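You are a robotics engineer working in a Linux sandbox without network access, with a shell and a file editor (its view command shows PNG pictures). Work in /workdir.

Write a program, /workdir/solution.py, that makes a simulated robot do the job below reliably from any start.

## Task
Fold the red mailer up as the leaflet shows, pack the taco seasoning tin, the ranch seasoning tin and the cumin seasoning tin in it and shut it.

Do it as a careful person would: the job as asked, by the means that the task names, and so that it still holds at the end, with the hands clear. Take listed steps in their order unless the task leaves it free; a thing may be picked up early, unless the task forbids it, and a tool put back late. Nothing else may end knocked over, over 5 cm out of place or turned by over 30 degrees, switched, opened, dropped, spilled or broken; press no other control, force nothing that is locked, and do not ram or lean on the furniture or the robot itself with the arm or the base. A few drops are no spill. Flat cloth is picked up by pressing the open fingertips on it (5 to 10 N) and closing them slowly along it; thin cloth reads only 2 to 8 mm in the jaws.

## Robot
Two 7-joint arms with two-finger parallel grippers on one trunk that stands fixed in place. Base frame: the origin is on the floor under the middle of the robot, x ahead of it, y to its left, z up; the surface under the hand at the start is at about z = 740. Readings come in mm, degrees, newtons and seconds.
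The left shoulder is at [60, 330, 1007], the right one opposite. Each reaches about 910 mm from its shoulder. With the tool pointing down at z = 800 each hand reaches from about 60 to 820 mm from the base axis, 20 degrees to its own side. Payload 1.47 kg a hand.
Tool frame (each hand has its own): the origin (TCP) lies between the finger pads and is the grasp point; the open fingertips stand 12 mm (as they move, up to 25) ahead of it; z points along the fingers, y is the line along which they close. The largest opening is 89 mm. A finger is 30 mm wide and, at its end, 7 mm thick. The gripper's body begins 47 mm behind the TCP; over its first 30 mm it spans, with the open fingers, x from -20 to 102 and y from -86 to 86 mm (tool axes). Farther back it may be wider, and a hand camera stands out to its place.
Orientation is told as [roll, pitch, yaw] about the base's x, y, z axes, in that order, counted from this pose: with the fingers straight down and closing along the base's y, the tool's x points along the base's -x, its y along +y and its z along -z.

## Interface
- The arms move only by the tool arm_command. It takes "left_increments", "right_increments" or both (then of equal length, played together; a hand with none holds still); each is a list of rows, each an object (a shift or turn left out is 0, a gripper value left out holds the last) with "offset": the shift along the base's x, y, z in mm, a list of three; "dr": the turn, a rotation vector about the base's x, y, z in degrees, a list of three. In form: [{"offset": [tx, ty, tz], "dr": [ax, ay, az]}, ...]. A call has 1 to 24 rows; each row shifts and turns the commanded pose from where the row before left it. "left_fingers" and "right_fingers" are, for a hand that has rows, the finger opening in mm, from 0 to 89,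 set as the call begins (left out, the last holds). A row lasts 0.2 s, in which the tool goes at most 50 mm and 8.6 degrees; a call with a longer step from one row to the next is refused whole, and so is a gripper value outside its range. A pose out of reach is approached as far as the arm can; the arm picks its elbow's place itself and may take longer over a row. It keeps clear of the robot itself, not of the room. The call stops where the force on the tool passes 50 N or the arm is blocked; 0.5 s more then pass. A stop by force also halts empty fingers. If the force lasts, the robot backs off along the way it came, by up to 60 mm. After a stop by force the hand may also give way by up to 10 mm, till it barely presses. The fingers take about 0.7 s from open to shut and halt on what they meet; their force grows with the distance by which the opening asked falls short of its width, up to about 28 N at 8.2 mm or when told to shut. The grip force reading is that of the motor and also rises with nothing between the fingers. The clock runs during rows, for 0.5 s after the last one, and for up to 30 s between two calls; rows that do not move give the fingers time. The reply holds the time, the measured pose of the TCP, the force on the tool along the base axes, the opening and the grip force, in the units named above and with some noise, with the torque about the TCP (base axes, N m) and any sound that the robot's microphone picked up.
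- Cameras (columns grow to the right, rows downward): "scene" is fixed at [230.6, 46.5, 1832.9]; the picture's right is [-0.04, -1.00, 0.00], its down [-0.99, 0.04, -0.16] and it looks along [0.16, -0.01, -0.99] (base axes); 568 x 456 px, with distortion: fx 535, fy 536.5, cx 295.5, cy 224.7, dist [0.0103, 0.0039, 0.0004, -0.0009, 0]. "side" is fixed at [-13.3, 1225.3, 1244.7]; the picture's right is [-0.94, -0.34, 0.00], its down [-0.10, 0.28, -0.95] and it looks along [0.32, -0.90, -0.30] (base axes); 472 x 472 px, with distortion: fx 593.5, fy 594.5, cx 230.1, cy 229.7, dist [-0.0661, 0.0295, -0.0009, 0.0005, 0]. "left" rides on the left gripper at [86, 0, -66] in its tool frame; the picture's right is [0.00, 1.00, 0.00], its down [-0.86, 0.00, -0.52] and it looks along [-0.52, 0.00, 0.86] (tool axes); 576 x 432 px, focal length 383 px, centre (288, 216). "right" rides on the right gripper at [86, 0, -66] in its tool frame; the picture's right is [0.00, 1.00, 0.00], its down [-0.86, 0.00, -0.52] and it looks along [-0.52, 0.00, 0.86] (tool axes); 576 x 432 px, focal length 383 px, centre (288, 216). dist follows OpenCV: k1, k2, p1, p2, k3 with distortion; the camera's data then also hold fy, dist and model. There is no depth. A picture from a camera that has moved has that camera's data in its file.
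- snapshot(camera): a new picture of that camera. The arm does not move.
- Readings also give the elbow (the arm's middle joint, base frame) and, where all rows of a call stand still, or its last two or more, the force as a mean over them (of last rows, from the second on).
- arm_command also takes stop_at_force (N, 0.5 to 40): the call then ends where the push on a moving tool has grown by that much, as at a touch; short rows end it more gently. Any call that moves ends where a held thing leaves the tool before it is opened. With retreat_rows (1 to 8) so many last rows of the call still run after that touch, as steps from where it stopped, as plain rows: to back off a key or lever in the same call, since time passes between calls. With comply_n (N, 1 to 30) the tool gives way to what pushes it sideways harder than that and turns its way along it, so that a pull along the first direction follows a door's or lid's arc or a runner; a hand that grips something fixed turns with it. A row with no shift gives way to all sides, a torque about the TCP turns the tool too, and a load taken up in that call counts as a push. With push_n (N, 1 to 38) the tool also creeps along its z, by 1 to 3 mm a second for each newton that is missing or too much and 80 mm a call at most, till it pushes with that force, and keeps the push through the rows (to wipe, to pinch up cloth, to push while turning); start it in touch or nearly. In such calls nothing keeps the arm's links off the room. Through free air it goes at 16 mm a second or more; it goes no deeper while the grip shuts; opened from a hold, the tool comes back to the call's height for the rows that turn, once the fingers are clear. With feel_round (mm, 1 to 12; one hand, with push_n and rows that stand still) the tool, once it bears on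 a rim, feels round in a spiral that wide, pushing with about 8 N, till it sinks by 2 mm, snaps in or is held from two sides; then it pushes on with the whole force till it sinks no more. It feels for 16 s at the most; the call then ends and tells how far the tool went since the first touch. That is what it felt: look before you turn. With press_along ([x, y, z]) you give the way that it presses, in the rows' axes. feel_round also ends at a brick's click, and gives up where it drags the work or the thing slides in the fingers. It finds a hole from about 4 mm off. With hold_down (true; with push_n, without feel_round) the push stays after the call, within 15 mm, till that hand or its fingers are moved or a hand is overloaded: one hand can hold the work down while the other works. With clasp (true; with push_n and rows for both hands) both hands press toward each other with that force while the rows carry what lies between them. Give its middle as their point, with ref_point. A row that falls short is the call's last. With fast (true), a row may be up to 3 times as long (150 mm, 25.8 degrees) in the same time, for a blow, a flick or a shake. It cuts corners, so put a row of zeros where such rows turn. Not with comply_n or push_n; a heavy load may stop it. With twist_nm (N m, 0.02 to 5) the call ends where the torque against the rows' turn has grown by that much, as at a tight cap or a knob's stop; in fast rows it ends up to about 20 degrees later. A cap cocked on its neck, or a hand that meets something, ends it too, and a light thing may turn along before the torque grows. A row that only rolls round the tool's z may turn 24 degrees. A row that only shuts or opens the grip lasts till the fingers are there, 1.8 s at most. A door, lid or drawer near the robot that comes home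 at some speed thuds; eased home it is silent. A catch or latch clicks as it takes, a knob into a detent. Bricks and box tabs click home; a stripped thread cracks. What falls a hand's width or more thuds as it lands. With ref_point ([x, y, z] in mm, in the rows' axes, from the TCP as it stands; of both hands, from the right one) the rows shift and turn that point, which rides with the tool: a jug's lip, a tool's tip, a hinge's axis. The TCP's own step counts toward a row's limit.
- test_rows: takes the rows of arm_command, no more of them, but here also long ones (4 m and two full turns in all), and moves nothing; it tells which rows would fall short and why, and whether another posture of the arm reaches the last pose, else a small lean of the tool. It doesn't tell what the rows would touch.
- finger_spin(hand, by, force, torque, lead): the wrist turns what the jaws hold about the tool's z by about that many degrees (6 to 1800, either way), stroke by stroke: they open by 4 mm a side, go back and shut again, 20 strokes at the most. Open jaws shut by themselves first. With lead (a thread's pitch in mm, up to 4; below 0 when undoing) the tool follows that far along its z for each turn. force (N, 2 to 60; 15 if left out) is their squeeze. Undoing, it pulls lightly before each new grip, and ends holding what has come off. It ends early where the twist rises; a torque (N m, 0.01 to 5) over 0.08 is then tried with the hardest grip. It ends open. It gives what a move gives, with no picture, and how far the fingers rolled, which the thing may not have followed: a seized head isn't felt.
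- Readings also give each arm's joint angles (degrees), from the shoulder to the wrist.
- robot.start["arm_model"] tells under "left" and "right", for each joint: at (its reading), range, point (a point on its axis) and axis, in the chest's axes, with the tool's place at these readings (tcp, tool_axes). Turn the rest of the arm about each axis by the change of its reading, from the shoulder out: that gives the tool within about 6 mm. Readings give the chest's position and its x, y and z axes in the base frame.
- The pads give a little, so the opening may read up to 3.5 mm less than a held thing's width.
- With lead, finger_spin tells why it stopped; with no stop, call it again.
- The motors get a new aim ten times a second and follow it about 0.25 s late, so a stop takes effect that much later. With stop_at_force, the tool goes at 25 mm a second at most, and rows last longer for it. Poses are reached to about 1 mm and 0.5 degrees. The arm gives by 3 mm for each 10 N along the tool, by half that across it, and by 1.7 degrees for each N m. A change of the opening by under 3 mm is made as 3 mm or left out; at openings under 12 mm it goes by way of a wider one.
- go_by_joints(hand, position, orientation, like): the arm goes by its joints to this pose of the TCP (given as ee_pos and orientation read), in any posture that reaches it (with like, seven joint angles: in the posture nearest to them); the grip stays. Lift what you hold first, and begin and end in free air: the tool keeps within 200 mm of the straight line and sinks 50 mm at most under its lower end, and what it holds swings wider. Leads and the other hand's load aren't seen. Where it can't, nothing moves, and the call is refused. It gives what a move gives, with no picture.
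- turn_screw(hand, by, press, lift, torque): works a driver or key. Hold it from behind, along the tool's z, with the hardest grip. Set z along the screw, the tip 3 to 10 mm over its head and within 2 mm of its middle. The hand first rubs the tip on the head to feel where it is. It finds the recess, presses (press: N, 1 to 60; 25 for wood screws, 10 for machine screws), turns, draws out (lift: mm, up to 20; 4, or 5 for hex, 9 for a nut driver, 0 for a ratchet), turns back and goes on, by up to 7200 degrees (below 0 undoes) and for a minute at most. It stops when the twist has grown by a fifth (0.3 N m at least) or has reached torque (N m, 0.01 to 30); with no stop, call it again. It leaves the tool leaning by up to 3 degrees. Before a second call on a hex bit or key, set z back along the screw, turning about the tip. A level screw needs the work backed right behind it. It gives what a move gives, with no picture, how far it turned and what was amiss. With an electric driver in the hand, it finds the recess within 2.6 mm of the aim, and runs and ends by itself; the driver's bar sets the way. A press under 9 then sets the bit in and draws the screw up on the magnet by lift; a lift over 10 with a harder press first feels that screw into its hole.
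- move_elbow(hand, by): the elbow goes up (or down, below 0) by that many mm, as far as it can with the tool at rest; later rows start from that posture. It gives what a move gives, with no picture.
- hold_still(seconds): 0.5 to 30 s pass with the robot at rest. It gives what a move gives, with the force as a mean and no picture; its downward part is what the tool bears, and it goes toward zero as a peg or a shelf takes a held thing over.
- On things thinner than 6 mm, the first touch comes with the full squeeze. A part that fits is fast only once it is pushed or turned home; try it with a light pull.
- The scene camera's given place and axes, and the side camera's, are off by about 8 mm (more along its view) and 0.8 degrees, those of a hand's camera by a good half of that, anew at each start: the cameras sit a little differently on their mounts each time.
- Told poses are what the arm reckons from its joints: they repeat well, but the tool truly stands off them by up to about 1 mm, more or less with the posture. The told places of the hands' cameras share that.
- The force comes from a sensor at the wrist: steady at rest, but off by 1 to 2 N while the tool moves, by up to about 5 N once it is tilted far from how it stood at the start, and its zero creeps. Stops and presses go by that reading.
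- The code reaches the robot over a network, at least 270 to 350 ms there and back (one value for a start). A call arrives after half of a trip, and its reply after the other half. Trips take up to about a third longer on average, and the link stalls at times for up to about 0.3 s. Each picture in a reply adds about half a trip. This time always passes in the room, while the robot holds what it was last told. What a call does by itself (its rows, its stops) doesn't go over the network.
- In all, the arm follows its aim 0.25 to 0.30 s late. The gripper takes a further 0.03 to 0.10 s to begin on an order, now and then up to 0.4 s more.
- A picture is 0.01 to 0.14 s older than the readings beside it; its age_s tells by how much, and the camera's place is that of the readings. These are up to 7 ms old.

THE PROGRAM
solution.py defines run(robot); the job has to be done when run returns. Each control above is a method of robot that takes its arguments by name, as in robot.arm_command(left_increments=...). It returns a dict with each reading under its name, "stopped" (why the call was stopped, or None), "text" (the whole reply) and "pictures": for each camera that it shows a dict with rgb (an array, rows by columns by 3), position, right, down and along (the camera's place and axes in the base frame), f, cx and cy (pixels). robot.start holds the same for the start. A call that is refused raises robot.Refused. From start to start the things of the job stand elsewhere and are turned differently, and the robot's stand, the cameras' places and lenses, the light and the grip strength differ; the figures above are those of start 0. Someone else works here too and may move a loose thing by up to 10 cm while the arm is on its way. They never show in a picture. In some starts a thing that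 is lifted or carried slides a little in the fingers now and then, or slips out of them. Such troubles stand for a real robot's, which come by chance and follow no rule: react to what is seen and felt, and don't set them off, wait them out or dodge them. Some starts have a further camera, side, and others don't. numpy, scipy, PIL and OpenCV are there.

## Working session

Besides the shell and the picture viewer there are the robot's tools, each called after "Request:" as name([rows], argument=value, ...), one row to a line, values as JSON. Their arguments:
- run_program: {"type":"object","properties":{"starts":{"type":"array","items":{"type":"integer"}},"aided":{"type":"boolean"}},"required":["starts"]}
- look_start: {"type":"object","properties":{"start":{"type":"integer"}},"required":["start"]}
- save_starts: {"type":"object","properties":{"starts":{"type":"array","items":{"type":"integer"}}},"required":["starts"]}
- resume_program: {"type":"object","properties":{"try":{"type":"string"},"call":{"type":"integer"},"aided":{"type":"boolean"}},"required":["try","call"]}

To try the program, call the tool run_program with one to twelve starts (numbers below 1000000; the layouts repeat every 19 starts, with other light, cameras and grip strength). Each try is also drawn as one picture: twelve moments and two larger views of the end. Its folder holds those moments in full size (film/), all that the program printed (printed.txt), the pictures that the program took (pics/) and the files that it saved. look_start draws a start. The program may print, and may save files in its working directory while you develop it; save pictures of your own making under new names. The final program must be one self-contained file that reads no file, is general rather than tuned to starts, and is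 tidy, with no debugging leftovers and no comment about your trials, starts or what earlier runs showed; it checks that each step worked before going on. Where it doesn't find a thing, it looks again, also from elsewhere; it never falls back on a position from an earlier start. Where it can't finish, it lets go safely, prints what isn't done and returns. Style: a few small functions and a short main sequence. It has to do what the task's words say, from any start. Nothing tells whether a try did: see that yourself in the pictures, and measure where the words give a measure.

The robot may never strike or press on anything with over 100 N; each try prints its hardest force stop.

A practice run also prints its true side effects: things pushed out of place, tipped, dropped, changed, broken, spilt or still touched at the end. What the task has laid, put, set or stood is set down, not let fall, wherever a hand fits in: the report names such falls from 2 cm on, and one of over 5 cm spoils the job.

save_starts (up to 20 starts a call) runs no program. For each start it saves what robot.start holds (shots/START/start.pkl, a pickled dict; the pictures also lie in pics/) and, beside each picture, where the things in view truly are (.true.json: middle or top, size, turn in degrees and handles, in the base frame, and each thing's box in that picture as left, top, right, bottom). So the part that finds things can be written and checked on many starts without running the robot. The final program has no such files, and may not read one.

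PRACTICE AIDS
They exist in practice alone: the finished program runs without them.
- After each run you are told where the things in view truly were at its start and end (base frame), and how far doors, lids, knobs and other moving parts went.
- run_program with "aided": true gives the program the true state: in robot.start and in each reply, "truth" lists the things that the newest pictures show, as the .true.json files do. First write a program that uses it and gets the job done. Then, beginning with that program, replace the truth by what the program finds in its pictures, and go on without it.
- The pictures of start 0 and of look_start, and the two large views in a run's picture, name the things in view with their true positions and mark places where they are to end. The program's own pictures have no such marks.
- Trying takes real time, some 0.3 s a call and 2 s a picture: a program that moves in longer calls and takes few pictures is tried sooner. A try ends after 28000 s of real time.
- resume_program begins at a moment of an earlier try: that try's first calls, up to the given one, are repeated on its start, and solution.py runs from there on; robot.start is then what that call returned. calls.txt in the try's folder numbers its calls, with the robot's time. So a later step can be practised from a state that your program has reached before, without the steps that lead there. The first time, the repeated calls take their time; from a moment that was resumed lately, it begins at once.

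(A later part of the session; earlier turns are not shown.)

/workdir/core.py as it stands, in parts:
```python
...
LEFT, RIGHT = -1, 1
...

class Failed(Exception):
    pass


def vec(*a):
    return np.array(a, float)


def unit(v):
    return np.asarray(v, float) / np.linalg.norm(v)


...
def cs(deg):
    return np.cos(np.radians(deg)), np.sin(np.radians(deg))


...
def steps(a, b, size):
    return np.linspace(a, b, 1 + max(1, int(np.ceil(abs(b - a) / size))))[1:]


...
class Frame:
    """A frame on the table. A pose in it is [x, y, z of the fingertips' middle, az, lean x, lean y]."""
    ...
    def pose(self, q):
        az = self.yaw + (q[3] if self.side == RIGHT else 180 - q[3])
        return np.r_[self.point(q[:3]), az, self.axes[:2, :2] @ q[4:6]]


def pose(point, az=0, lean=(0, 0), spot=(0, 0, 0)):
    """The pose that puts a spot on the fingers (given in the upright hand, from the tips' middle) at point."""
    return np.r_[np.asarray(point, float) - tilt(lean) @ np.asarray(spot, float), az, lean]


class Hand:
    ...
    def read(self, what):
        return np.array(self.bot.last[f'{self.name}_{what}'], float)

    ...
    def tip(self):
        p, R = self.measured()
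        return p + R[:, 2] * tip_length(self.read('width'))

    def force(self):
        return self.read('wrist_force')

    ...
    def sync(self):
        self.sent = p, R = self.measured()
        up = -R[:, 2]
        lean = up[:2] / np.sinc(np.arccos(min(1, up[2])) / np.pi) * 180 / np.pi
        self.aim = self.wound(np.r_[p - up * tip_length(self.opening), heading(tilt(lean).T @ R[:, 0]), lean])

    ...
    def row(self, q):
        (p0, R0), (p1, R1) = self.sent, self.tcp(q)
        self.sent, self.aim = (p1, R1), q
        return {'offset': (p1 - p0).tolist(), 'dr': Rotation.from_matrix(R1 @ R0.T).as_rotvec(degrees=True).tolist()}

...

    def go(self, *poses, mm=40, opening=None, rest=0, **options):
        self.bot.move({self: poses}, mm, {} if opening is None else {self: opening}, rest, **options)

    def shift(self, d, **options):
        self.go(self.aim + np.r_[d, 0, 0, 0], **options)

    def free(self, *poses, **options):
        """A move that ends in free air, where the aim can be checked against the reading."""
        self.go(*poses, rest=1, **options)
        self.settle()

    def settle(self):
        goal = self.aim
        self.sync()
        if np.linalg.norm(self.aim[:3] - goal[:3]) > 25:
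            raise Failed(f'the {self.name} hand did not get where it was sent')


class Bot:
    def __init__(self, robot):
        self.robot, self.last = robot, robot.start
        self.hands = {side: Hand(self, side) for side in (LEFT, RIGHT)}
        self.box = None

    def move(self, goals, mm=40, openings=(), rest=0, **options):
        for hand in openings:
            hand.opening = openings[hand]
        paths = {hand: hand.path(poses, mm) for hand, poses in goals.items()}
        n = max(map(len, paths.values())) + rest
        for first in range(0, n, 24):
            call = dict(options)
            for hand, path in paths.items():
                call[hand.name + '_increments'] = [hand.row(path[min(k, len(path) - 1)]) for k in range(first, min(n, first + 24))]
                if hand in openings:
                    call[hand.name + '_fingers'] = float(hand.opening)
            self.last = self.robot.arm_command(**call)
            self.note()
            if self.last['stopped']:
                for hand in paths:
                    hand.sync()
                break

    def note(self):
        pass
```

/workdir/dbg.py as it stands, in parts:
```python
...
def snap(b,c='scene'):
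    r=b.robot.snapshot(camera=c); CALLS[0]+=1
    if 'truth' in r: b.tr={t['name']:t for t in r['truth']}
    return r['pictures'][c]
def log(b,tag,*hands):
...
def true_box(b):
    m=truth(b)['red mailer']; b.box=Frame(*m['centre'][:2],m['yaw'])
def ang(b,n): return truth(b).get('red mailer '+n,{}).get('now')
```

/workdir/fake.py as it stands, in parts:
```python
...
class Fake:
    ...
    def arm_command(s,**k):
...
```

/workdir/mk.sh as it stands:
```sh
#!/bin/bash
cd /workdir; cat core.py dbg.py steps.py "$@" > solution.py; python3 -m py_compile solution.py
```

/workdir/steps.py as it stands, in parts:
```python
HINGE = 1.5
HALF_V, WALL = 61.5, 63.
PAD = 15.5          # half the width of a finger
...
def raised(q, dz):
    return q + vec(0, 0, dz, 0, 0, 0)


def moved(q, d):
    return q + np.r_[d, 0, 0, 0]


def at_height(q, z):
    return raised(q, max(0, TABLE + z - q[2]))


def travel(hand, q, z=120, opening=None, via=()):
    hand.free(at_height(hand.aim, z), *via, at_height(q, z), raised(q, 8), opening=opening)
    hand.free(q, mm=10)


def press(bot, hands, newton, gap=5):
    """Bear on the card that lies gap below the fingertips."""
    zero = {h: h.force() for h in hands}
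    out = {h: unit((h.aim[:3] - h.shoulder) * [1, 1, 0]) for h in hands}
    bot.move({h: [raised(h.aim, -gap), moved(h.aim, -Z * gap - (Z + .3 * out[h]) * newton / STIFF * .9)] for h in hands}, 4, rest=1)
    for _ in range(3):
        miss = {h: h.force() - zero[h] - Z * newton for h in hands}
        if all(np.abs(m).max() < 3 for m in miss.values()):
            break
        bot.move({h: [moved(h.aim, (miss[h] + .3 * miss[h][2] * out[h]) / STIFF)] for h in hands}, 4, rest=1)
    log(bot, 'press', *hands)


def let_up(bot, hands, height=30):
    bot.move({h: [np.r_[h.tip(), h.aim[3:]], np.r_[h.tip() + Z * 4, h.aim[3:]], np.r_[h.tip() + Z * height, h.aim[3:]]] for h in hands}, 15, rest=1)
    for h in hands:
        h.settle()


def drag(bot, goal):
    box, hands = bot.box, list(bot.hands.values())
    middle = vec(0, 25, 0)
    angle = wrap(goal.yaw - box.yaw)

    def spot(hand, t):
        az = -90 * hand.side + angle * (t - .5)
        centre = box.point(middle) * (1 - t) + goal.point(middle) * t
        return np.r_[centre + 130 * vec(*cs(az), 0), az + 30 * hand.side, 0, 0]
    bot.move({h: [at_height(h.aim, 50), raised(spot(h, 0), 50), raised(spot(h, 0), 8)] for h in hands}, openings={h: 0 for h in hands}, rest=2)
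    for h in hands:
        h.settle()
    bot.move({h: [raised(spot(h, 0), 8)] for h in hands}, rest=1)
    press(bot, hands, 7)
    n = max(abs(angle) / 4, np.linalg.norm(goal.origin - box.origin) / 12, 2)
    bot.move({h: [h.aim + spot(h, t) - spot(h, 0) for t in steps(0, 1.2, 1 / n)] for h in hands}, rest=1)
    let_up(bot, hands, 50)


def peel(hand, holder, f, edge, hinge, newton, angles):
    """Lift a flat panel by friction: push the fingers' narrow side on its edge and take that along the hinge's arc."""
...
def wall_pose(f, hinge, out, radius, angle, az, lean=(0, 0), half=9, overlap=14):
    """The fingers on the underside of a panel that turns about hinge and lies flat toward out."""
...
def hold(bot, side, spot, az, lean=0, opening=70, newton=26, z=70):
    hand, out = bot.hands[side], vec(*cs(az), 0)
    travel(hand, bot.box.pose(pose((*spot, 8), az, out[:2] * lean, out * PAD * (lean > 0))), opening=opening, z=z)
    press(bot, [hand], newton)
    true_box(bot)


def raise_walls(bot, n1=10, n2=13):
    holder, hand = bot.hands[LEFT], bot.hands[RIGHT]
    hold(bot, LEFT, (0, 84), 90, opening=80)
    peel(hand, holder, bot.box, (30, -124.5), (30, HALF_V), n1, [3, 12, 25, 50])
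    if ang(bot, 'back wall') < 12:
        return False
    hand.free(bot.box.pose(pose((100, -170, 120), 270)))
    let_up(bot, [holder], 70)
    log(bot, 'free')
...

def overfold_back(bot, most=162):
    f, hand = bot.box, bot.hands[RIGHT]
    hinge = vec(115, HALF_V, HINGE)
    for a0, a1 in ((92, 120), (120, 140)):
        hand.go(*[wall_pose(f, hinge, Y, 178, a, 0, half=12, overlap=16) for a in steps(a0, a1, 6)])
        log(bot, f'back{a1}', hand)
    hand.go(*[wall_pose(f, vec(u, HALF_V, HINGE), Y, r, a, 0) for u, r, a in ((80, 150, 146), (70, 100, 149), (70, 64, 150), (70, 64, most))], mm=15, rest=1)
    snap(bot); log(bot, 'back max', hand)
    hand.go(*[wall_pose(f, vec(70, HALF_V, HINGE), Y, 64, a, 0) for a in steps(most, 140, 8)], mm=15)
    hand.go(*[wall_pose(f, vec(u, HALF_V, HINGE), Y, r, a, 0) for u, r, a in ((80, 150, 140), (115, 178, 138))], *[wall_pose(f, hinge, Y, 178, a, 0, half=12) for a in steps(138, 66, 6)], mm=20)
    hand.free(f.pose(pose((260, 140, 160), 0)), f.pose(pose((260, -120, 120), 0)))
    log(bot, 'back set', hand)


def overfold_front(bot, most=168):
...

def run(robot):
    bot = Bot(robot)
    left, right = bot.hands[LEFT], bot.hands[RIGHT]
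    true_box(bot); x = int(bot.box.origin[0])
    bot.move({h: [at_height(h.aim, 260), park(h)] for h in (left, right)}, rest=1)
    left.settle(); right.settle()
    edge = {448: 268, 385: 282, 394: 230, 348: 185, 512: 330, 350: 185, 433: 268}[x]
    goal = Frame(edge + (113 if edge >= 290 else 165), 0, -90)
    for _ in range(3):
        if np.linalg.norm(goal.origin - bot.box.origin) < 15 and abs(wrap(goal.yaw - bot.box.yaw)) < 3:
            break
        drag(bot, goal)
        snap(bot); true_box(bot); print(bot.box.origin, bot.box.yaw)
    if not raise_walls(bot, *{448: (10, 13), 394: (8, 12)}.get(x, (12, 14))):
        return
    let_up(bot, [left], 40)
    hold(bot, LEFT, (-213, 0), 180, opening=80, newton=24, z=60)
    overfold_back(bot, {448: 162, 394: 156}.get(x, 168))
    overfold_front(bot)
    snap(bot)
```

```bash
cd /workdir
python3 - <<'E'
s=open('core.py').read()
a=s.index('    def free(self'); b=s.index('class Bot:')
s=s[:a]+'''    def free(self, *poses, **options):
        self.bot.free({self: poses}, **options)


'''+s[b:]
a=s.index('    def move(self, goals')
s=s[:a]+'''    def move(self, goals, mm=40, opening=None, rest=0, **options):
        """Take the hands through their poses. A stop by force raises Stopped."""
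        for hand in goals:
            hand.opening = hand.opening if opening is None else opening
        paths = {hand: hand.path(poses, mm) for hand, poses in goals.items()}
        first, n = 0, max(map(len, paths.values())) + rest
        while first < n:
            call, count = dict(options), min(24, n - first)
            for hand, path in paths.items():
                call[hand.name + '_increments'] = [hand.row(path[min(k, len(path) - 1)]) for k in range(first, first + count)]
                if opening is not None:
                    call[hand.name + '_fingers'] = float(opening)
            self.last = self.robot.arm_command(**call)
            self.note()
            why = self.last['stopped']
            if why:
                for hand in paths:
                    hand.sync()
                raise Stopped(why)
            first += count

    def free(self, goals, rest=1, **options):
        """A move that ends in free air, where the aim can be checked against the reading."""
        try:
            self.move(goals, rest=rest, **options)
        except Stopped as why:
            if 'held thing' not in str(why):
                raise
            self.move({hand: poses[-1:] for hand, poses in goals.items()}, rest=rest, **options)
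        for hand, poses in goals.items():
            hand.sync()
            if np.linalg.norm(hand.aim[:3] - poses[-1][:3]) > 25:
                raise Failed(f'the {hand.name} hand did not get where it was sent')

    def note(self):
        pass
'''
s=s.replace('''class Failed(Exception):
    pass
''','''class Failed(Exception):
    pass


class Stopped(Failed):
    pass
''').replace('''    def go(self, *poses, mm=40, opening=None, rest=0, **options):
        self.bot.move({self: poses}, mm, {} if opening is None else {self: opening}, rest, **options)
''','''    def go(self, *poses, **options):
        self.bot.move({self: poses}, **options)
''')
open('core.py','w').write(s)

s=open('steps.py').read()
a=s.index('def travel('); b=s.index('def press(')
s=s[:a]+'''def travel(hand, q, z=120, opening=None, via=()):
    hand.free(at_height(hand.aim, z), *via, at_height(q, z), raised(q, 8), q, opening=opening)


'''+s[b:]
a=s.index('def let_up('); b=s.index('def drag(')
s=s[:a]+'''def let_up(bot, hands, height=30):
    bot.free({h: [np.r_[h.tip(), h.aim[3:]], np.r_[h.tip() + Z * 4, h.aim[3:]], np.r_[h.tip() + Z * height, h.aim[3:]]] for h in hands}, mm=20)


'''+s[b:]
s=s.replace('''    bot.move({h: [at_height(h.aim, 50), raised(spot(h, 0), 50), raised(spot(h, 0), 8)] for h in hands}, openings={h: 0 for h in hands}, rest=2)
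    for h in hands:
        h.settle()
    bot.move({h: [raised(spot(h, 0), 8)] for h in hands}, rest=1)
''','''    bot.free({h: [at_height(h.aim, 50), raised(spot(h, 0), 50), raised(spot(h, 0), 8)] for h in hands}, opening=0, rest=2)
''')
a=s.index('def raise_walls('); b=s.index('def overfold_back(')
s=s[:a]+'''def crease_back(bot):
    holder, hand = bot.hands[LEFT], bot.hands[RIGHT]
    hand.free(bot.box.pose(pose((200, -150, 90), 270)))
    hold(bot, LEFT, (0, 84), 90, opening=80)
    peel(hand, holder, bot.box, (30, -124.5), (30, HALF_V), 9, [12, 52])


def raise_walls(bot):
    holder, hand, f = bot.hands[LEFT], bot.hands[RIGHT], bot.box
    ramp = lambda v, z, lean=28: f.pose(pose((45, v, z), 270, (0, -lean), (0, PAD, 0)))
    hand.free(ramp(-135, 60), ramp(-135, 24), ramp(-107, 24))
    log(bot, 'ramp', hand, holder)
    let_up(bot, [holder], 60)
    log(bot, 'up', hand, holder)
    holder.free(f.pose(pose((-25, 0, 60), 135)), f.pose(pose((-25, 0, 36), 135)))
    holder.go(f.pose(pose((-25, 0, 8), 135)), mm=6, rest=1)
    log(bot, 'down', hand, holder)
    z0 = holder.force()[2]
    holder.shift(-Z * 5 - (Z + .3 * unit((holder.aim[:3] - holder.shoulder) * [1, 1, 0])) * 12, mm=5, rest=1)
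    log(bot, 'down2', hand, holder)

    def front(a):
        c, s = cs(a)
        r = np.interp(a, [35, 75], [WALL, WALL - 14])
        return ramp(-HALF_V - r * c - HINGE * s + np.interp(a, [35, 60], [6, 0]), HINGE + r * s - np.interp(a, [35, 60], [12, 0]), 28)
    for a0, a1 in ((35, 60), (60, 108)):
        hand.go(*map(front, steps(a0, a1, 8)), mm=15)
        log(bot, f'front{a1}', hand, holder)
    hand.free(*map(front, steps(108, 45, 15)), ramp(-135, 50), f.pose(pose((200, -130, 90), 290)), f.pose(pose((260, 100, 150), 0)))
    true_box(bot); f = bot.box
    back = lambda a: wall_pose(f, vec(115, HALF_V, HINGE), Y, 178, a, 0, half=12, overlap=np.interp(a, [15, 60], [26, 16]))
    hand.free(moved(back(13), f.axes @ vec(60, 10, 80)), moved(back(13), f.axes @ vec(0, 10, 0)))
    log(bot, 'behind', hand)
    for a0, a1 in ((13, 40), (40, 70), (70, 85)):
        hand.go(*map(back, steps(a0, a1, 5)))
        log(bot, f'back{a1}', hand, holder)
    return True


'''+s[b:]
s=s.replace("((92, 120), (120, 140))","((85, 120), (120, 140))")
a=s.index('def run(')
s=s[:a]+'''def run(robot):
    bot = Bot(robot)
    left, right = bot.hands[LEFT], bot.hands[RIGHT]
    bot.box = Frame(351, 0, -90)
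    right.opening = 0
    left.shift(Z * .1)
    left.sent = (left.sent[0] - Z * 11, left.sent[1])
    raise_walls(bot)
    let_up(bot, [left], 90)
    hold(bot, LEFT, (-213, 0), 180, opening=80, newton=24, z=90)
    overfold_back(bot, 162)
    overfold_front(bot)
    snap(bot)
'''
open('steps.py','w').write(s)
E
./mk.sh; python3 fake.py 0 "(350,0,-90)" | tail -c 1200; sed -n 28,34p runs/023_start0/calls.txt | cut -c1-200; ls runs/023_start0/pics | head
```

```text
ramp 4; up 6; down 13; down2 15; front60 17; front108 19; behind 34; back40 37; back70 39; back85 40; back120 49; back140 51; back max 54; back set 65; front100 70; front168 73; front set 77; 28 61.4 s arm_command
29 64.4 s arm_command
30 65.4 s arm_command
31 66.8 s arm_command
32 68.3 s arm_command
33 72.4 s arm_command
34 73.6 s arm_command
000_left.json
000_left.png
000_right.json
000_right.png
000_scene.json
000_scene.png
000_side.json
000_side.png
011_scene.json
011_scene.png
```

```bash
cd /workdir; sed -i '/left.shift(Z \* .1)/d' steps.py; ./mk.sh
```

```text
(no output)
```

Request:
resume_program(try="023_start0", call=30, aided=true)

```text
start 0: the program ran to its end; ended at 145 s after 35 calls; force stops 0; side effects: kit box left inner is still touched; picture: runs/024_start0/film.png
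truly, at the start (base frame, mm): red mailer middle [348.0, 26.0, 741.0], turned -111.0 degrees; taco seasoning tin middle [397.0, 313.0, 757.0], turned -162.0 degrees; red mailer inside top [352.0, 25.0, 743.0], turned -111.0 degrees; ranch seasoning tin middle [399.0, 408.0, 757.0], turned 171.0 degrees; cumin seasoning tin middle [370.0, -227.0, 757.0], turned -20.0 degrees; red mailer back wall middle [435.0, -7.0, 741.0], turned to -0.0 degrees (shut 90.0, open 0.0); red mailer lid middle [521.0, -39.0, 741.0], turned to -0.0 degrees (shut 90.0, open 0.0); red mailer right lid wing middle [480.0, -148.0, 741.0], turned to 0.0 degrees (shut 90.0, open 0.0); red mailer right back ear middle [388.0, -125.0, 741.0], turned to 0.0 degrees (shut 90.0, open 0.0); red mailer tuck flap middle [603.0, -71.0, 741.0], turned to -0.0 degrees (shut 90.0, open 0.0); red mailer right outer wall middle [300.0, -100.0, 741.0], turned to 0.0 degrees (shut 90.0, open 0.0); red mailer left lid wing middle [563.0, 68.0, 741.0], turned to 0.0 degrees (shut 90.0, open 0.0); red mailer left back ear middle [479.0, 113.0, 741.0], turned to 0.0 degrees (shut 90.0, open 0.0); red mailer right wall top middle [288.0, -132.0, 741.0], turned to 0.0 degrees (shut 90.0, open 0.0); red mailer right inner wall middle [275.0, -164.0, 741.0], turned to 0.0 degrees (shut 90.0, open 0.0); red mailer left outer wall middle [396.0, 153.0, 741.0], turned to 0.0 degrees (shut 90.0, open 0.0)
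truly, at the end (base frame, mm): red mailer middle [361.0, 2.0, 742.0], turned -85.0 degrees; taco seasoning tin middle [397.0, 313.0, 757.0], turned -162.0 degrees; red mailer inside top [365.0, 3.0, 743.0], turned -85.0 degrees; ranch seasoning tin middle [399.0, 408.0, 757.0], turned 171.0 degrees; cumin seasoning tin middle [456.0, -245.0, 757.0], turned -33.0 degrees; red mailer left inner wall middle [342.0, 206.0, 741.0], turned to 0.2 degrees (shut 90.0, open 0.0); red mailer left wall top middle [345.0, 171.0, 741.0], turned to -0.2 degrees (shut 90.0, open 0.0); red mailer left outer wall middle [349.0, 137.0, 742.0], turned to -0.0 degrees (shut 90.0, open 0.0); red mailer left front ear middle [258.0, 121.0, 742.0], turned to 0.0 degrees (shut 90.0, open 0.0); red mailer left back ear middle [440.0, 138.0, 749.0], turned to 0.1 degrees (shut 90.0, open 0.0); red mailer front wall middle [269.0, -6.0, 742.0], turned to 0.0 degrees (shut 90.0, open 0.0); red mailer right front ear middle [282.0, -133.0, 742.0], turned to 0.0 degrees (shut 90.0, open 0.0); red mailer right outer wall middle [374.0, -132.0, 742.0], turned to -0.0 degrees (shut 90.0, open 0.0); red mailer right wall top middle [377.0, -167.0, 742.0], turned to 0.1 degrees (shut 90.0, open 0.0); red mailer left lid wing middle [531.0, 134.0, 774.0], turned to 0.1 degrees (shut 90.0, open 0.0); red mailer back wall middle [453.0, 11.0, 750.0], turned to 15.3 degrees (shut 90.0, open 0.0)
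truly, parts that move: red mailer back wall turns from 90 (shut) to 0 (open) degrees: -0 at the start, -0 to 47.5 on the way, 15.3 at the end; red mailer lid turns from 90 (shut) to 0 (open) degrees: -0 at the start, -0.1 to 0.2 on the way, -0.1 at the end; red mailer right lid wing turns from 90 (shut) to 0 (open) degrees: 0 at the start, 0 to 0.1 on the way, 0 at the end; red mailer right back ear turns from 90 (shut) to 0 (open) degrees: 0 at the start, 0 to 0.1 on the way, 0.1 at the end; red mailer tuck flap turns from 90 (shut) to 0 (open) degrees: -0 at the start, -0 to -0 on the way, -0 at the end; red mailer right outer wall turns from 90 (shut) to 0 (open) degrees: 0 at the start, 0 to 3 on the way, -0 at the end; red mailer left lid wing turns from 90 (shut) to 0 (open) degrees: 0 at the start, 0 to 0.1 on the way, 0.1 at the end; red mailer left back ear turns from 90 (shut) to 0 (open) degrees: 0 at the start, -0.1 to 0.1 on the way, 0.1 at the end
1 68s ramp R(44.9,-120.7,17.3)F(-0.2,-0.6,-0.2) L(1.1,85.0,2.2)F(-1.4,0.3,24.1) B=15 F=1 Lo=3 Ro=3 box[ 0  3 17]/0/t15
   TEXT stopped in row 5 (left hand): the held thing left the tool; the commanded pose is now the measured one
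3 71s up R(45.1,-120.3,17.4)F(-0.3,-0.4,-0.2) L(1.5,84.8,61.4)F(0.0,0.1,0.0) B=15 F=1 box[-2  0 17]/0/t15
5 75s down R(45.2,-120.6,17.0)F(0.7,-2.0,-1.9) L(-25.0,1.4,8.4)F(-0.6,1.0,3.4) B=15 F=8 box[-1 12  6]/5/t5
6 78s down2 R(45.0,-120.5,17.5)F(-0.1,-0.6,-0.2) L(-25.1,0.1,1.9)F(-4.4,-2.4,26.5) B=15 box[-1 12  0]/6/t0
7 79s front60 R(45.1,-103.5,40.9)F(-0.2,-0.7,-0.3) L(-25.1,0.1,1.9)F(-4.4,-2.3,26.3) B=15 box[-1 12  0]/6/t0
8 81s front108 R(44.8,-61.4,41.0)F(-0.2,-0.6,-0.2) L(-25.1,0.1,1.9)F(-4.3,-2.7,26.4) B=15 box[-1 12  0]/6/t0
12 96s behind R(114.7,257.3,13.7)F(-0.0,-0.3,-0.3) B=15
13 98s back40 R(115.8,210.1,94.6)F(0.2,-0.1,-0.4) L(-25.1,-9.3,1.8)F(-4.1,-2.1,26.0) B=15
14 100s back70 R(115.7,136.0,152.1)F(0.1,-0.1,-0.3) L(-25.0,-9.3,1.8)F(-4.0,-2.1,25.9) B=15
15 102s back85 R(115.7,90.8,162.2)F(0.1,-0.1,-0.1) L(-25.0,-9.3,1.8)F(-4.1,-1.8,25.7) B=15
   TEXT stopped in row 4 (left hand): the held thing left the tool; the commanded pose is now the measured one
22 116s press L(-214.5,-0.9,2.4)F(4.8,1.5,12.9) B=15 box[-1 -2  1]/-1/t0
23 118s back120 R(115.9,-11.0,141.9)F(-0.0,-0.1,-0.2)
24 119s back140 R(115.9,-54.0,106.1)F(-0.0,-0.2,-0.1)
26 123s back max R(70.4,21.7,17.8)F(0.0,0.0,0.1) B=15
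29 133s back set R(260.7,-119.0,118.9)F(-0.1,0.0,-0.3)
31 138s front100 R(39.6,-60.3,51.8)F(-0.2,-0.1,-0.4) B=15
32 141s front168 R(39.4,-18.9,12.7)F(0.1,-0.1,-0.3) B=15
34 145s front set R(40.2,-93.8,98.7)F(0.0,0.0,-0.4) B=15
```

```bash
cd /workdir
python3 - <<'E'
s=open('steps.py').read()
a=s.index('def raise_walls('); b=s.index('def run(')
s=s[:a]+'''def raise_walls(bot):
    holder, hand, f = bot.hands[LEFT], bot.hands[RIGHT], bot.box
    ramp = lambda v, z, u=26: f.pose(pose((u, v, z), 270, (0, -32), (0, PAD, 0)))
    hand.free(ramp(-135, 60), ramp(-135, 24), ramp(-107, 24))
    let_up(bot, [holder], 40)
    holder.free(f.pose(pose((20, 28, 40), 180)), f.pose(pose((20, 28, 22), 180)), opening=8)
    log(bot, 'up', hand, holder)
    holder.go(f.pose(pose((20, 28, 6), 180)), mm=3, rest=1)
    log(bot, 'down', hand, holder)
    holder.shift(-Z * 3 - (Z + .3 * unit((holder.aim[:3] - holder.shoulder) * [1, 1, 0])) * 13, mm=4, rest=1)
    log(bot, 'down2', hand, holder)
    if ang(bot, 'front wall') < 12:
        return False

    def front(a):
        c, s = cs(a)
        r = np.interp(a, [35, 75], [WALL, WALL - 14])
        return ramp(-HALF_V - r * c - HINGE * s + np.interp(a, [35, 60], [6, 0]), HINGE + r * s - np.interp(a, [35, 60], [12, 0]))
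    for a0, a1 in ((35, 60), (60, 100)):
        hand.go(*map(front, steps(a0, a1, 8)), mm=15)
        log(bot, f'front{a1}', hand, holder)
    hand.free(*map(front, steps(100, 45, 15)), ramp(-135, 50), f.pose(pose((220, -130, 90), 290)), f.pose(pose((260, 150, 110), 0)))
    true_box(bot); f = bot.box
    back = lambda a: wall_pose(f, vec(115, HALF_V, HINGE), Y, 178, a, 0, half=12, overlap=np.interp(a, [15, 60], [26, 16]))
    hand.free(moved(back(13), f.axes @ vec(60, 10, 80)), moved(back(13), f.axes @ vec(0, 10, 0)))
    log(bot, 'behind', hand)
    for a0, a1 in ((13, 40), (40, 66)):
        hand.go(*map(back, steps(a0, a1, 5)))
        log(bot, f'back{a1}', hand, holder)
    hand.free(*map(back, steps(66, 22, 8)))
    log(bot, 'back free', hand, holder)
    return True


def overfold_back(bot, most=162):
    f, hand = bot.box, bot.hands[RIGHT]
    hinge = vec(115, HALF_V, HINGE)
    for a0, a1 in ((22, 55), (55, 90), (90, 140)):
        hand.go(*[wall_pose(f, hinge, Y, 178, a, 0, half=12, overlap=np.interp(a, [22, 80], [26, 16])) for a in steps(a0, a1, 6)])
        log(bot, f'back{a1}', hand, bot.hands[LEFT])
    hand.go(*[wall_pose(f, vec(u, HALF_V, HINGE), Y, r, a, 0) for u, r, a in ((80, 150, 146), (70, 100, 149), (70, 64, 150), (70, 64, most))], mm=15, rest=1)
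    snap(bot); log(bot, 'back max', hand)
    hand.go(*[wall_pose(f, vec(70, HALF_V, HINGE), Y, 64, a, 0) for a in steps(most, 140, 8)], mm=15)
    hand.go(*[wall_pose(f, vec(u, HALF_V, HINGE), Y, r, a, 0) for u, r, a in ((80, 150, 140), (115, 178, 138))], *[wall_pose(f, hinge, Y, 178, a, 0, half=12) for a in steps(138, 66, 6)], mm=20)
    hand.free(f.pose(pose((260, 140, 160), 0)), f.pose(pose((260, -120, 120), 0)))
    log(bot, 'back set', hand)


def overfold_front(bot, most=168):
    f, hand = bot.box, bot.hands[RIGHT]
    front = lambda a: wall_pose(f, vec(-30, -HALF_V, HINGE), -Y, WALL, a, 0, half=12, overlap=12)
    hand.free(f.pose(pose((-30, -140, 100), 0)), moved(front(35), f.axes @ vec(0, -10, 0)))
    for a0, a1 in ((35, 100), (100, most)):
        hand.go(*map(front, steps(a0, a1, 8)), mm=15, rest=a1 == most)
        log(bot, f'front{a1}', hand)
    hand.go(*map(front, steps(most, 72, 12)), mm=20)
    hand.free(raised(hand.aim, 50))
    log(bot, 'front set', hand)


'''+s[b:]
s=s.replace("    raise_walls(bot)\n    let_up","    if not raise_walls(bot):\n        return\n    let_up").replace("newton=24, z=90)","newton=30, z=90)")
open('steps.py','w').write(s)
E
./mk.sh; python3 fake.py 0 "(350,0,-90)" | tail -c 1200; grep -h "22 116\|TEXT" runs/024*/printed.txt | head -3
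```

```text
up 9; down 11; down2 14;    TEXT arms 145 [[50, 118, 1216], [302, 0, 1002], [376, -17, 905]] [[59, -297, 1303], [143, -87, 1034], [156, -26, 928]]
front60 15;    TEXT arms 123 [[50, 118, 1216], [302, 0, 1002], [376, -17, 905]] [[73, -291, 1302], [177, -88, 1034], [191, -26, 929]]
front100 17;    TEXT arms 130 [[50, 118, 1216], [302, 0, 1002], [376, -17, 905]] [[-39, -365, 1286], [245, -260, 1108], [317, -234, 1011]]
behind 32; back40 34; back66 36; back free 39; back55 48; back90 50; back140 52; back max 56; back set 66; front100 72; front168 75; front set 79;    TEXT stopped in row 5 (left hand): the held thing left the tool; the commanded pose is now the measured one
   TEXT stopped in row 4 (left hand): the held thing left the tool; the commanded pose is now the measured one
22 116s press L(-214.5,-0.9,2.4)F(4.8,1.5,12.9) B=15 box[-1 -2  1]/-1/t0
```

```bash
cd /workdir; python3 - <<'E'
s=open('steps.py').read()
s=s.replace("""        miss = {h: h.force() - zero[h] - Z * newton for h in hands}
""","""        miss = {h: h.force() - zero[h] - Z * newton for h in hands}
        log(bot, 'press', *hands)
""").replace("""for h in hands}, 4, rest=1)
    log(bot, 'press', *hands)
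""","""for h in hands}, 4, rest=1)
""")
s=s.replace("(20, 28, 40), 180","(15, 28, 40), 165").replace("(20, 28, 22), 180","(15, 28, 22), 165").replace("(20, 28, 6), 180","(15, 28, 6), 165")
open('steps.py','w').write(s)
E
./mk.sh; python3 fake.py 0 "(350,0,-90)" | head -c 600
```

```text
up 9; down 12; down2 14; front60 15; front100 17; behind 32; back40 35; back66 37; back free 39; back55 48; back90 50; back140 53; back max 56; back set 67; front100 73; front168 75; front set 79; 
```

Request:
resume_program(try="023_start0", call=30, aided=true)

```text
start 0: the program ran to its end; ended at 148 s after 35 calls; force stops 0; side effects: kit box left inner is still touched; picture: runs/025_start0/film.png
truly, at the start (base frame, mm): red mailer middle [348.0, 26.0, 741.0], turned -111.0 degrees; taco seasoning tin middle [397.0, 313.0, 757.0], turned -162.0 degrees; red mailer inside top [352.0, 25.0, 743.0], turned -111.0 degrees; ranch seasoning tin middle [399.0, 408.0, 757.0], turned 171.0 degrees; cumin seasoning tin middle [370.0, -227.0, 757.0], turned -20.0 degrees; red mailer back wall middle [435.0, -7.0, 741.0], turned to -0.0 degrees (shut 90.0, open 0.0); red mailer lid middle [521.0, -39.0, 741.0], turned to -0.0 degrees (shut 90.0, open 0.0); red mailer right lid wing middle [480.0, -148.0, 741.0], turned to 0.0 degrees (shut 90.0, open 0.0); red mailer right back ear middle [388.0, -125.0, 741.0], turned to 0.0 degrees (shut 90.0, open 0.0); red mailer tuck flap middle [603.0, -71.0, 741.0], turned to -0.0 degrees (shut 90.0, open 0.0); red mailer right outer wall middle [300.0, -100.0, 741.0], turned to 0.0 degrees (shut 90.0, open 0.0); red mailer left lid wing middle [563.0, 68.0, 741.0], turned to 0.0 degrees (shut 90.0, open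 0.0); red mailer left back ear middle [479.0, 113.0, 741.0], turned to 0.0 degrees (shut 90.0, open 0.0); red mailer right wall top middle [288.0, -132.0, 741.0], turned to 0.0 degrees (shut 90.0, open 0.0); red mailer right inner wall middle [275.0, -164.0, 741.0], turned to 0.0 degrees (shut 90.0, open 0.0); red mailer left outer wall middle [396.0, 153.0, 741.0], turned to 0.0 degrees (shut 90.0, open 0.0)
truly, at the end (base frame, mm): red mailer middle [358.0, 0.0, 742.0], turned -89.0 degrees; taco seasoning tin middle [397.0, 313.0, 757.0], turned -162.0 degrees; red mailer inside top [362.0, 0.0, 743.0], turned -89.0 degrees; ranch seasoning tin middle [399.0, 408.0, 757.0], turned 171.0 degrees; cumin seasoning tin middle [440.0, -238.0, 757.0], turned -21.0 degrees; red mailer left inner wall middle [354.0, 204.0, 741.0], turned to 0.3 degrees (shut 90.0, open 0.0); red mailer left wall top middle [355.0, 170.0, 741.0], turned to -0.3 degrees (shut 90.0, open 0.0); red mailer left outer wall middle [355.0, 135.0, 741.0], turned to -0.0 degrees (shut 90.0, open 0.0); red mailer front wall middle [289.0, -1.0, 772.0], turned to 76.2 degrees (shut 90.0, open 0.0); red mailer left front ear middle [284.0, 126.0, 770.0], turned to -6.8 degrees (shut 90.0, open 0.0); red mailer left back ear middle [446.0, 129.0, 749.0], turned to 0.1 degrees (shut 90.0, open 0.0); red mailer right front ear middle [289.0, -128.0, 770.0], turned to -6.8 degrees (shut 90.0, open 0.0); red mailer left lid wing middle [537.0, 119.0, 773.0], turned to 0.1 degrees (shut 90.0, open 0.0); red mailer back wall middle [450.0, 2.0, 750.0], turned to 14.9 degrees (shut 90.0, open 0.0); red mailer right outer wall middle [361.0, -135.0, 742.0], turned to 0.0 degrees (shut 90.0, open 0.0);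 red mailer right wall top middle [361.0, -170.0, 742.0], turned to 0.1 degrees (shut 90.0, open 0.0)
truly, parts that move: red mailer back wall turns from 90 (shut) to 0 (open) degrees: -0 at the start, -0 to 15.3 on the way, 14.9 at the end; red mailer lid turns from 90 (shut) to 0 (open) degrees: -0 at the start, -0.6 to 0.2 on the way, -0.6 at the end; red mailer right lid wing turns from 90 (shut) to 0 (open) degrees: 0 at the start, 0 to 0.1 on the way, 0 at the end; red mailer right back ear turns from 90 (shut) to 0 (open) degrees: 0 at the start, 0 to 0.1 on the way, 0.1 at the end; red mailer tuck flap turns from 90 (shut) to 0 (open) degrees: -0 at the start, -0 to -0 on the way, 0 at the end; red mailer right outer wall turns from 90 (shut) to 0 (open) degrees: 0 at the start, 0 to 3 on the way, 0 at the end; red mailer left lid wing turns from 90 (shut) to 0 (open) degrees: 0 at the start, 0 to 0.1 on the way, 0.1 at the end; red mailer left back ear turns from 90 (shut) to 0 (open) degrees: 0 at the start, 0 to 0.1 on the way, 0.1 at the end
   TEXT stopped in row 4 (left hand): the held thing left the tool; the commanded pose is now the measured one
4 74s up R(26.0,-119.7,16.3)F(-0.1,-0.6,-0.4) L(14.4,26.9,20.9)F(0.0,0.0,0.1) B=15 F=1 Lo=1 box[-2  0 17]/0/t15
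5 76s down R(26.3,-120.0,15.9)F(0.5,-2.0,-0.4) L(16.8,30.2,11.0)F(-1.3,-0.4,9.2) B=15 F=7 Lo=1 Ro=2 box[-1  1 13]/0/t11
6 78s down2 R(26.1,-120.3,15.9)F(0.5,-2.9,-0.3) L(16.9,28.6,2.8)F(-2.6,-3.8,25.3) B=15 F=33
7 80s front60 R(26.6,-103.6,39.5)F(0.3,-3.8,-4.0) L(17.1,29.1,2.7)F(-2.3,-3.1,24.5) B=15 F=58
8 82s front100 R(24.9,-68.1,42.5)F(-0.0,-4.1,0.3) L(17.6,29.4,2.6)F(-1.9,-2.8,24.4) B=15 F=98
12 97s behind R(114.9,256.9,13.4)F(-0.1,-0.2,-0.4) B=15 F=48
13 99s back40 R(115.2,210.4,94.9)F(-0.2,0.0,-0.5) L(17.7,28.6,2.6)F(-1.4,-2.2,23.8) B=15 F=48
14 101s back66 R(115.4,147.5,147.7)F(-0.1,0.0,0.0) L(17.7,28.7,2.6)F(-1.5,-2.1,23.6) B=15 F=48
15 103s back free R(115.0,239.1,42.7)F(0.0,0.0,-0.3) L(17.7,28.7,2.6)F(-1.3,-2.2,23.5) B=14 F=48
   TEXT stopped in row 4 (left hand): the held thing left the tool; the commanded pose is now the measured one
19 112s press L(-213.3,1.2,1.8)F(-3.2,-5.9,34.8) B=15
20 113s press L(-213.3,-0.4,2.2)F(1.4,-3.4,27.8) B=15
21 114s press L(-213.4,-1.0,2.1)F(-1.4,-2.4,28.7) B=15
22 116s back55 R(115.8,176.2,126.0)F(0.2,-0.3,-0.4) L(-213.4,-1.0,2.1)F(-1.7,-2.2,28.5) B=15
23 119s back90 R(116.2,69.6,163.6)F(0.0,0.0,-0.3) L(-213.4,-1.0,2.1)F(-1.6,-2.3,28.7) B=15
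24 121s back140 R(115.6,-55.2,106.7)F(0.1,-0.1,-0.1) L(-213.4,-1.0,2.1)F(-1.6,-2.2,28.3) F=48
26 125s back max R(70.2,20.7,18.7)F(-0.1,0.0,-0.2) B=15 F=48
29 135s back set R(260.7,-120.7,120.3)F(0.1,-0.1,-0.3) F=48
31 141s front100 R(-28.8,-61.9,51.2)F(0.8,-3.5,-1.1) B=15 F=102 box[0 2 1]/0/t0
32 144s front168 R(-30.1,-21.4,27.4)F(10.3,-15.9,36.2) B=15 F=146 Lfe=-17 Rfe=-17 box[0 6 0]/1/t0
34 148s front set R(-29.4,-94.5,98.6)F(0.1,-0.0,-0.5) B=15 F=76 Lfe=-7 Rfe=-7 box[0 6 1]/1/t0
```

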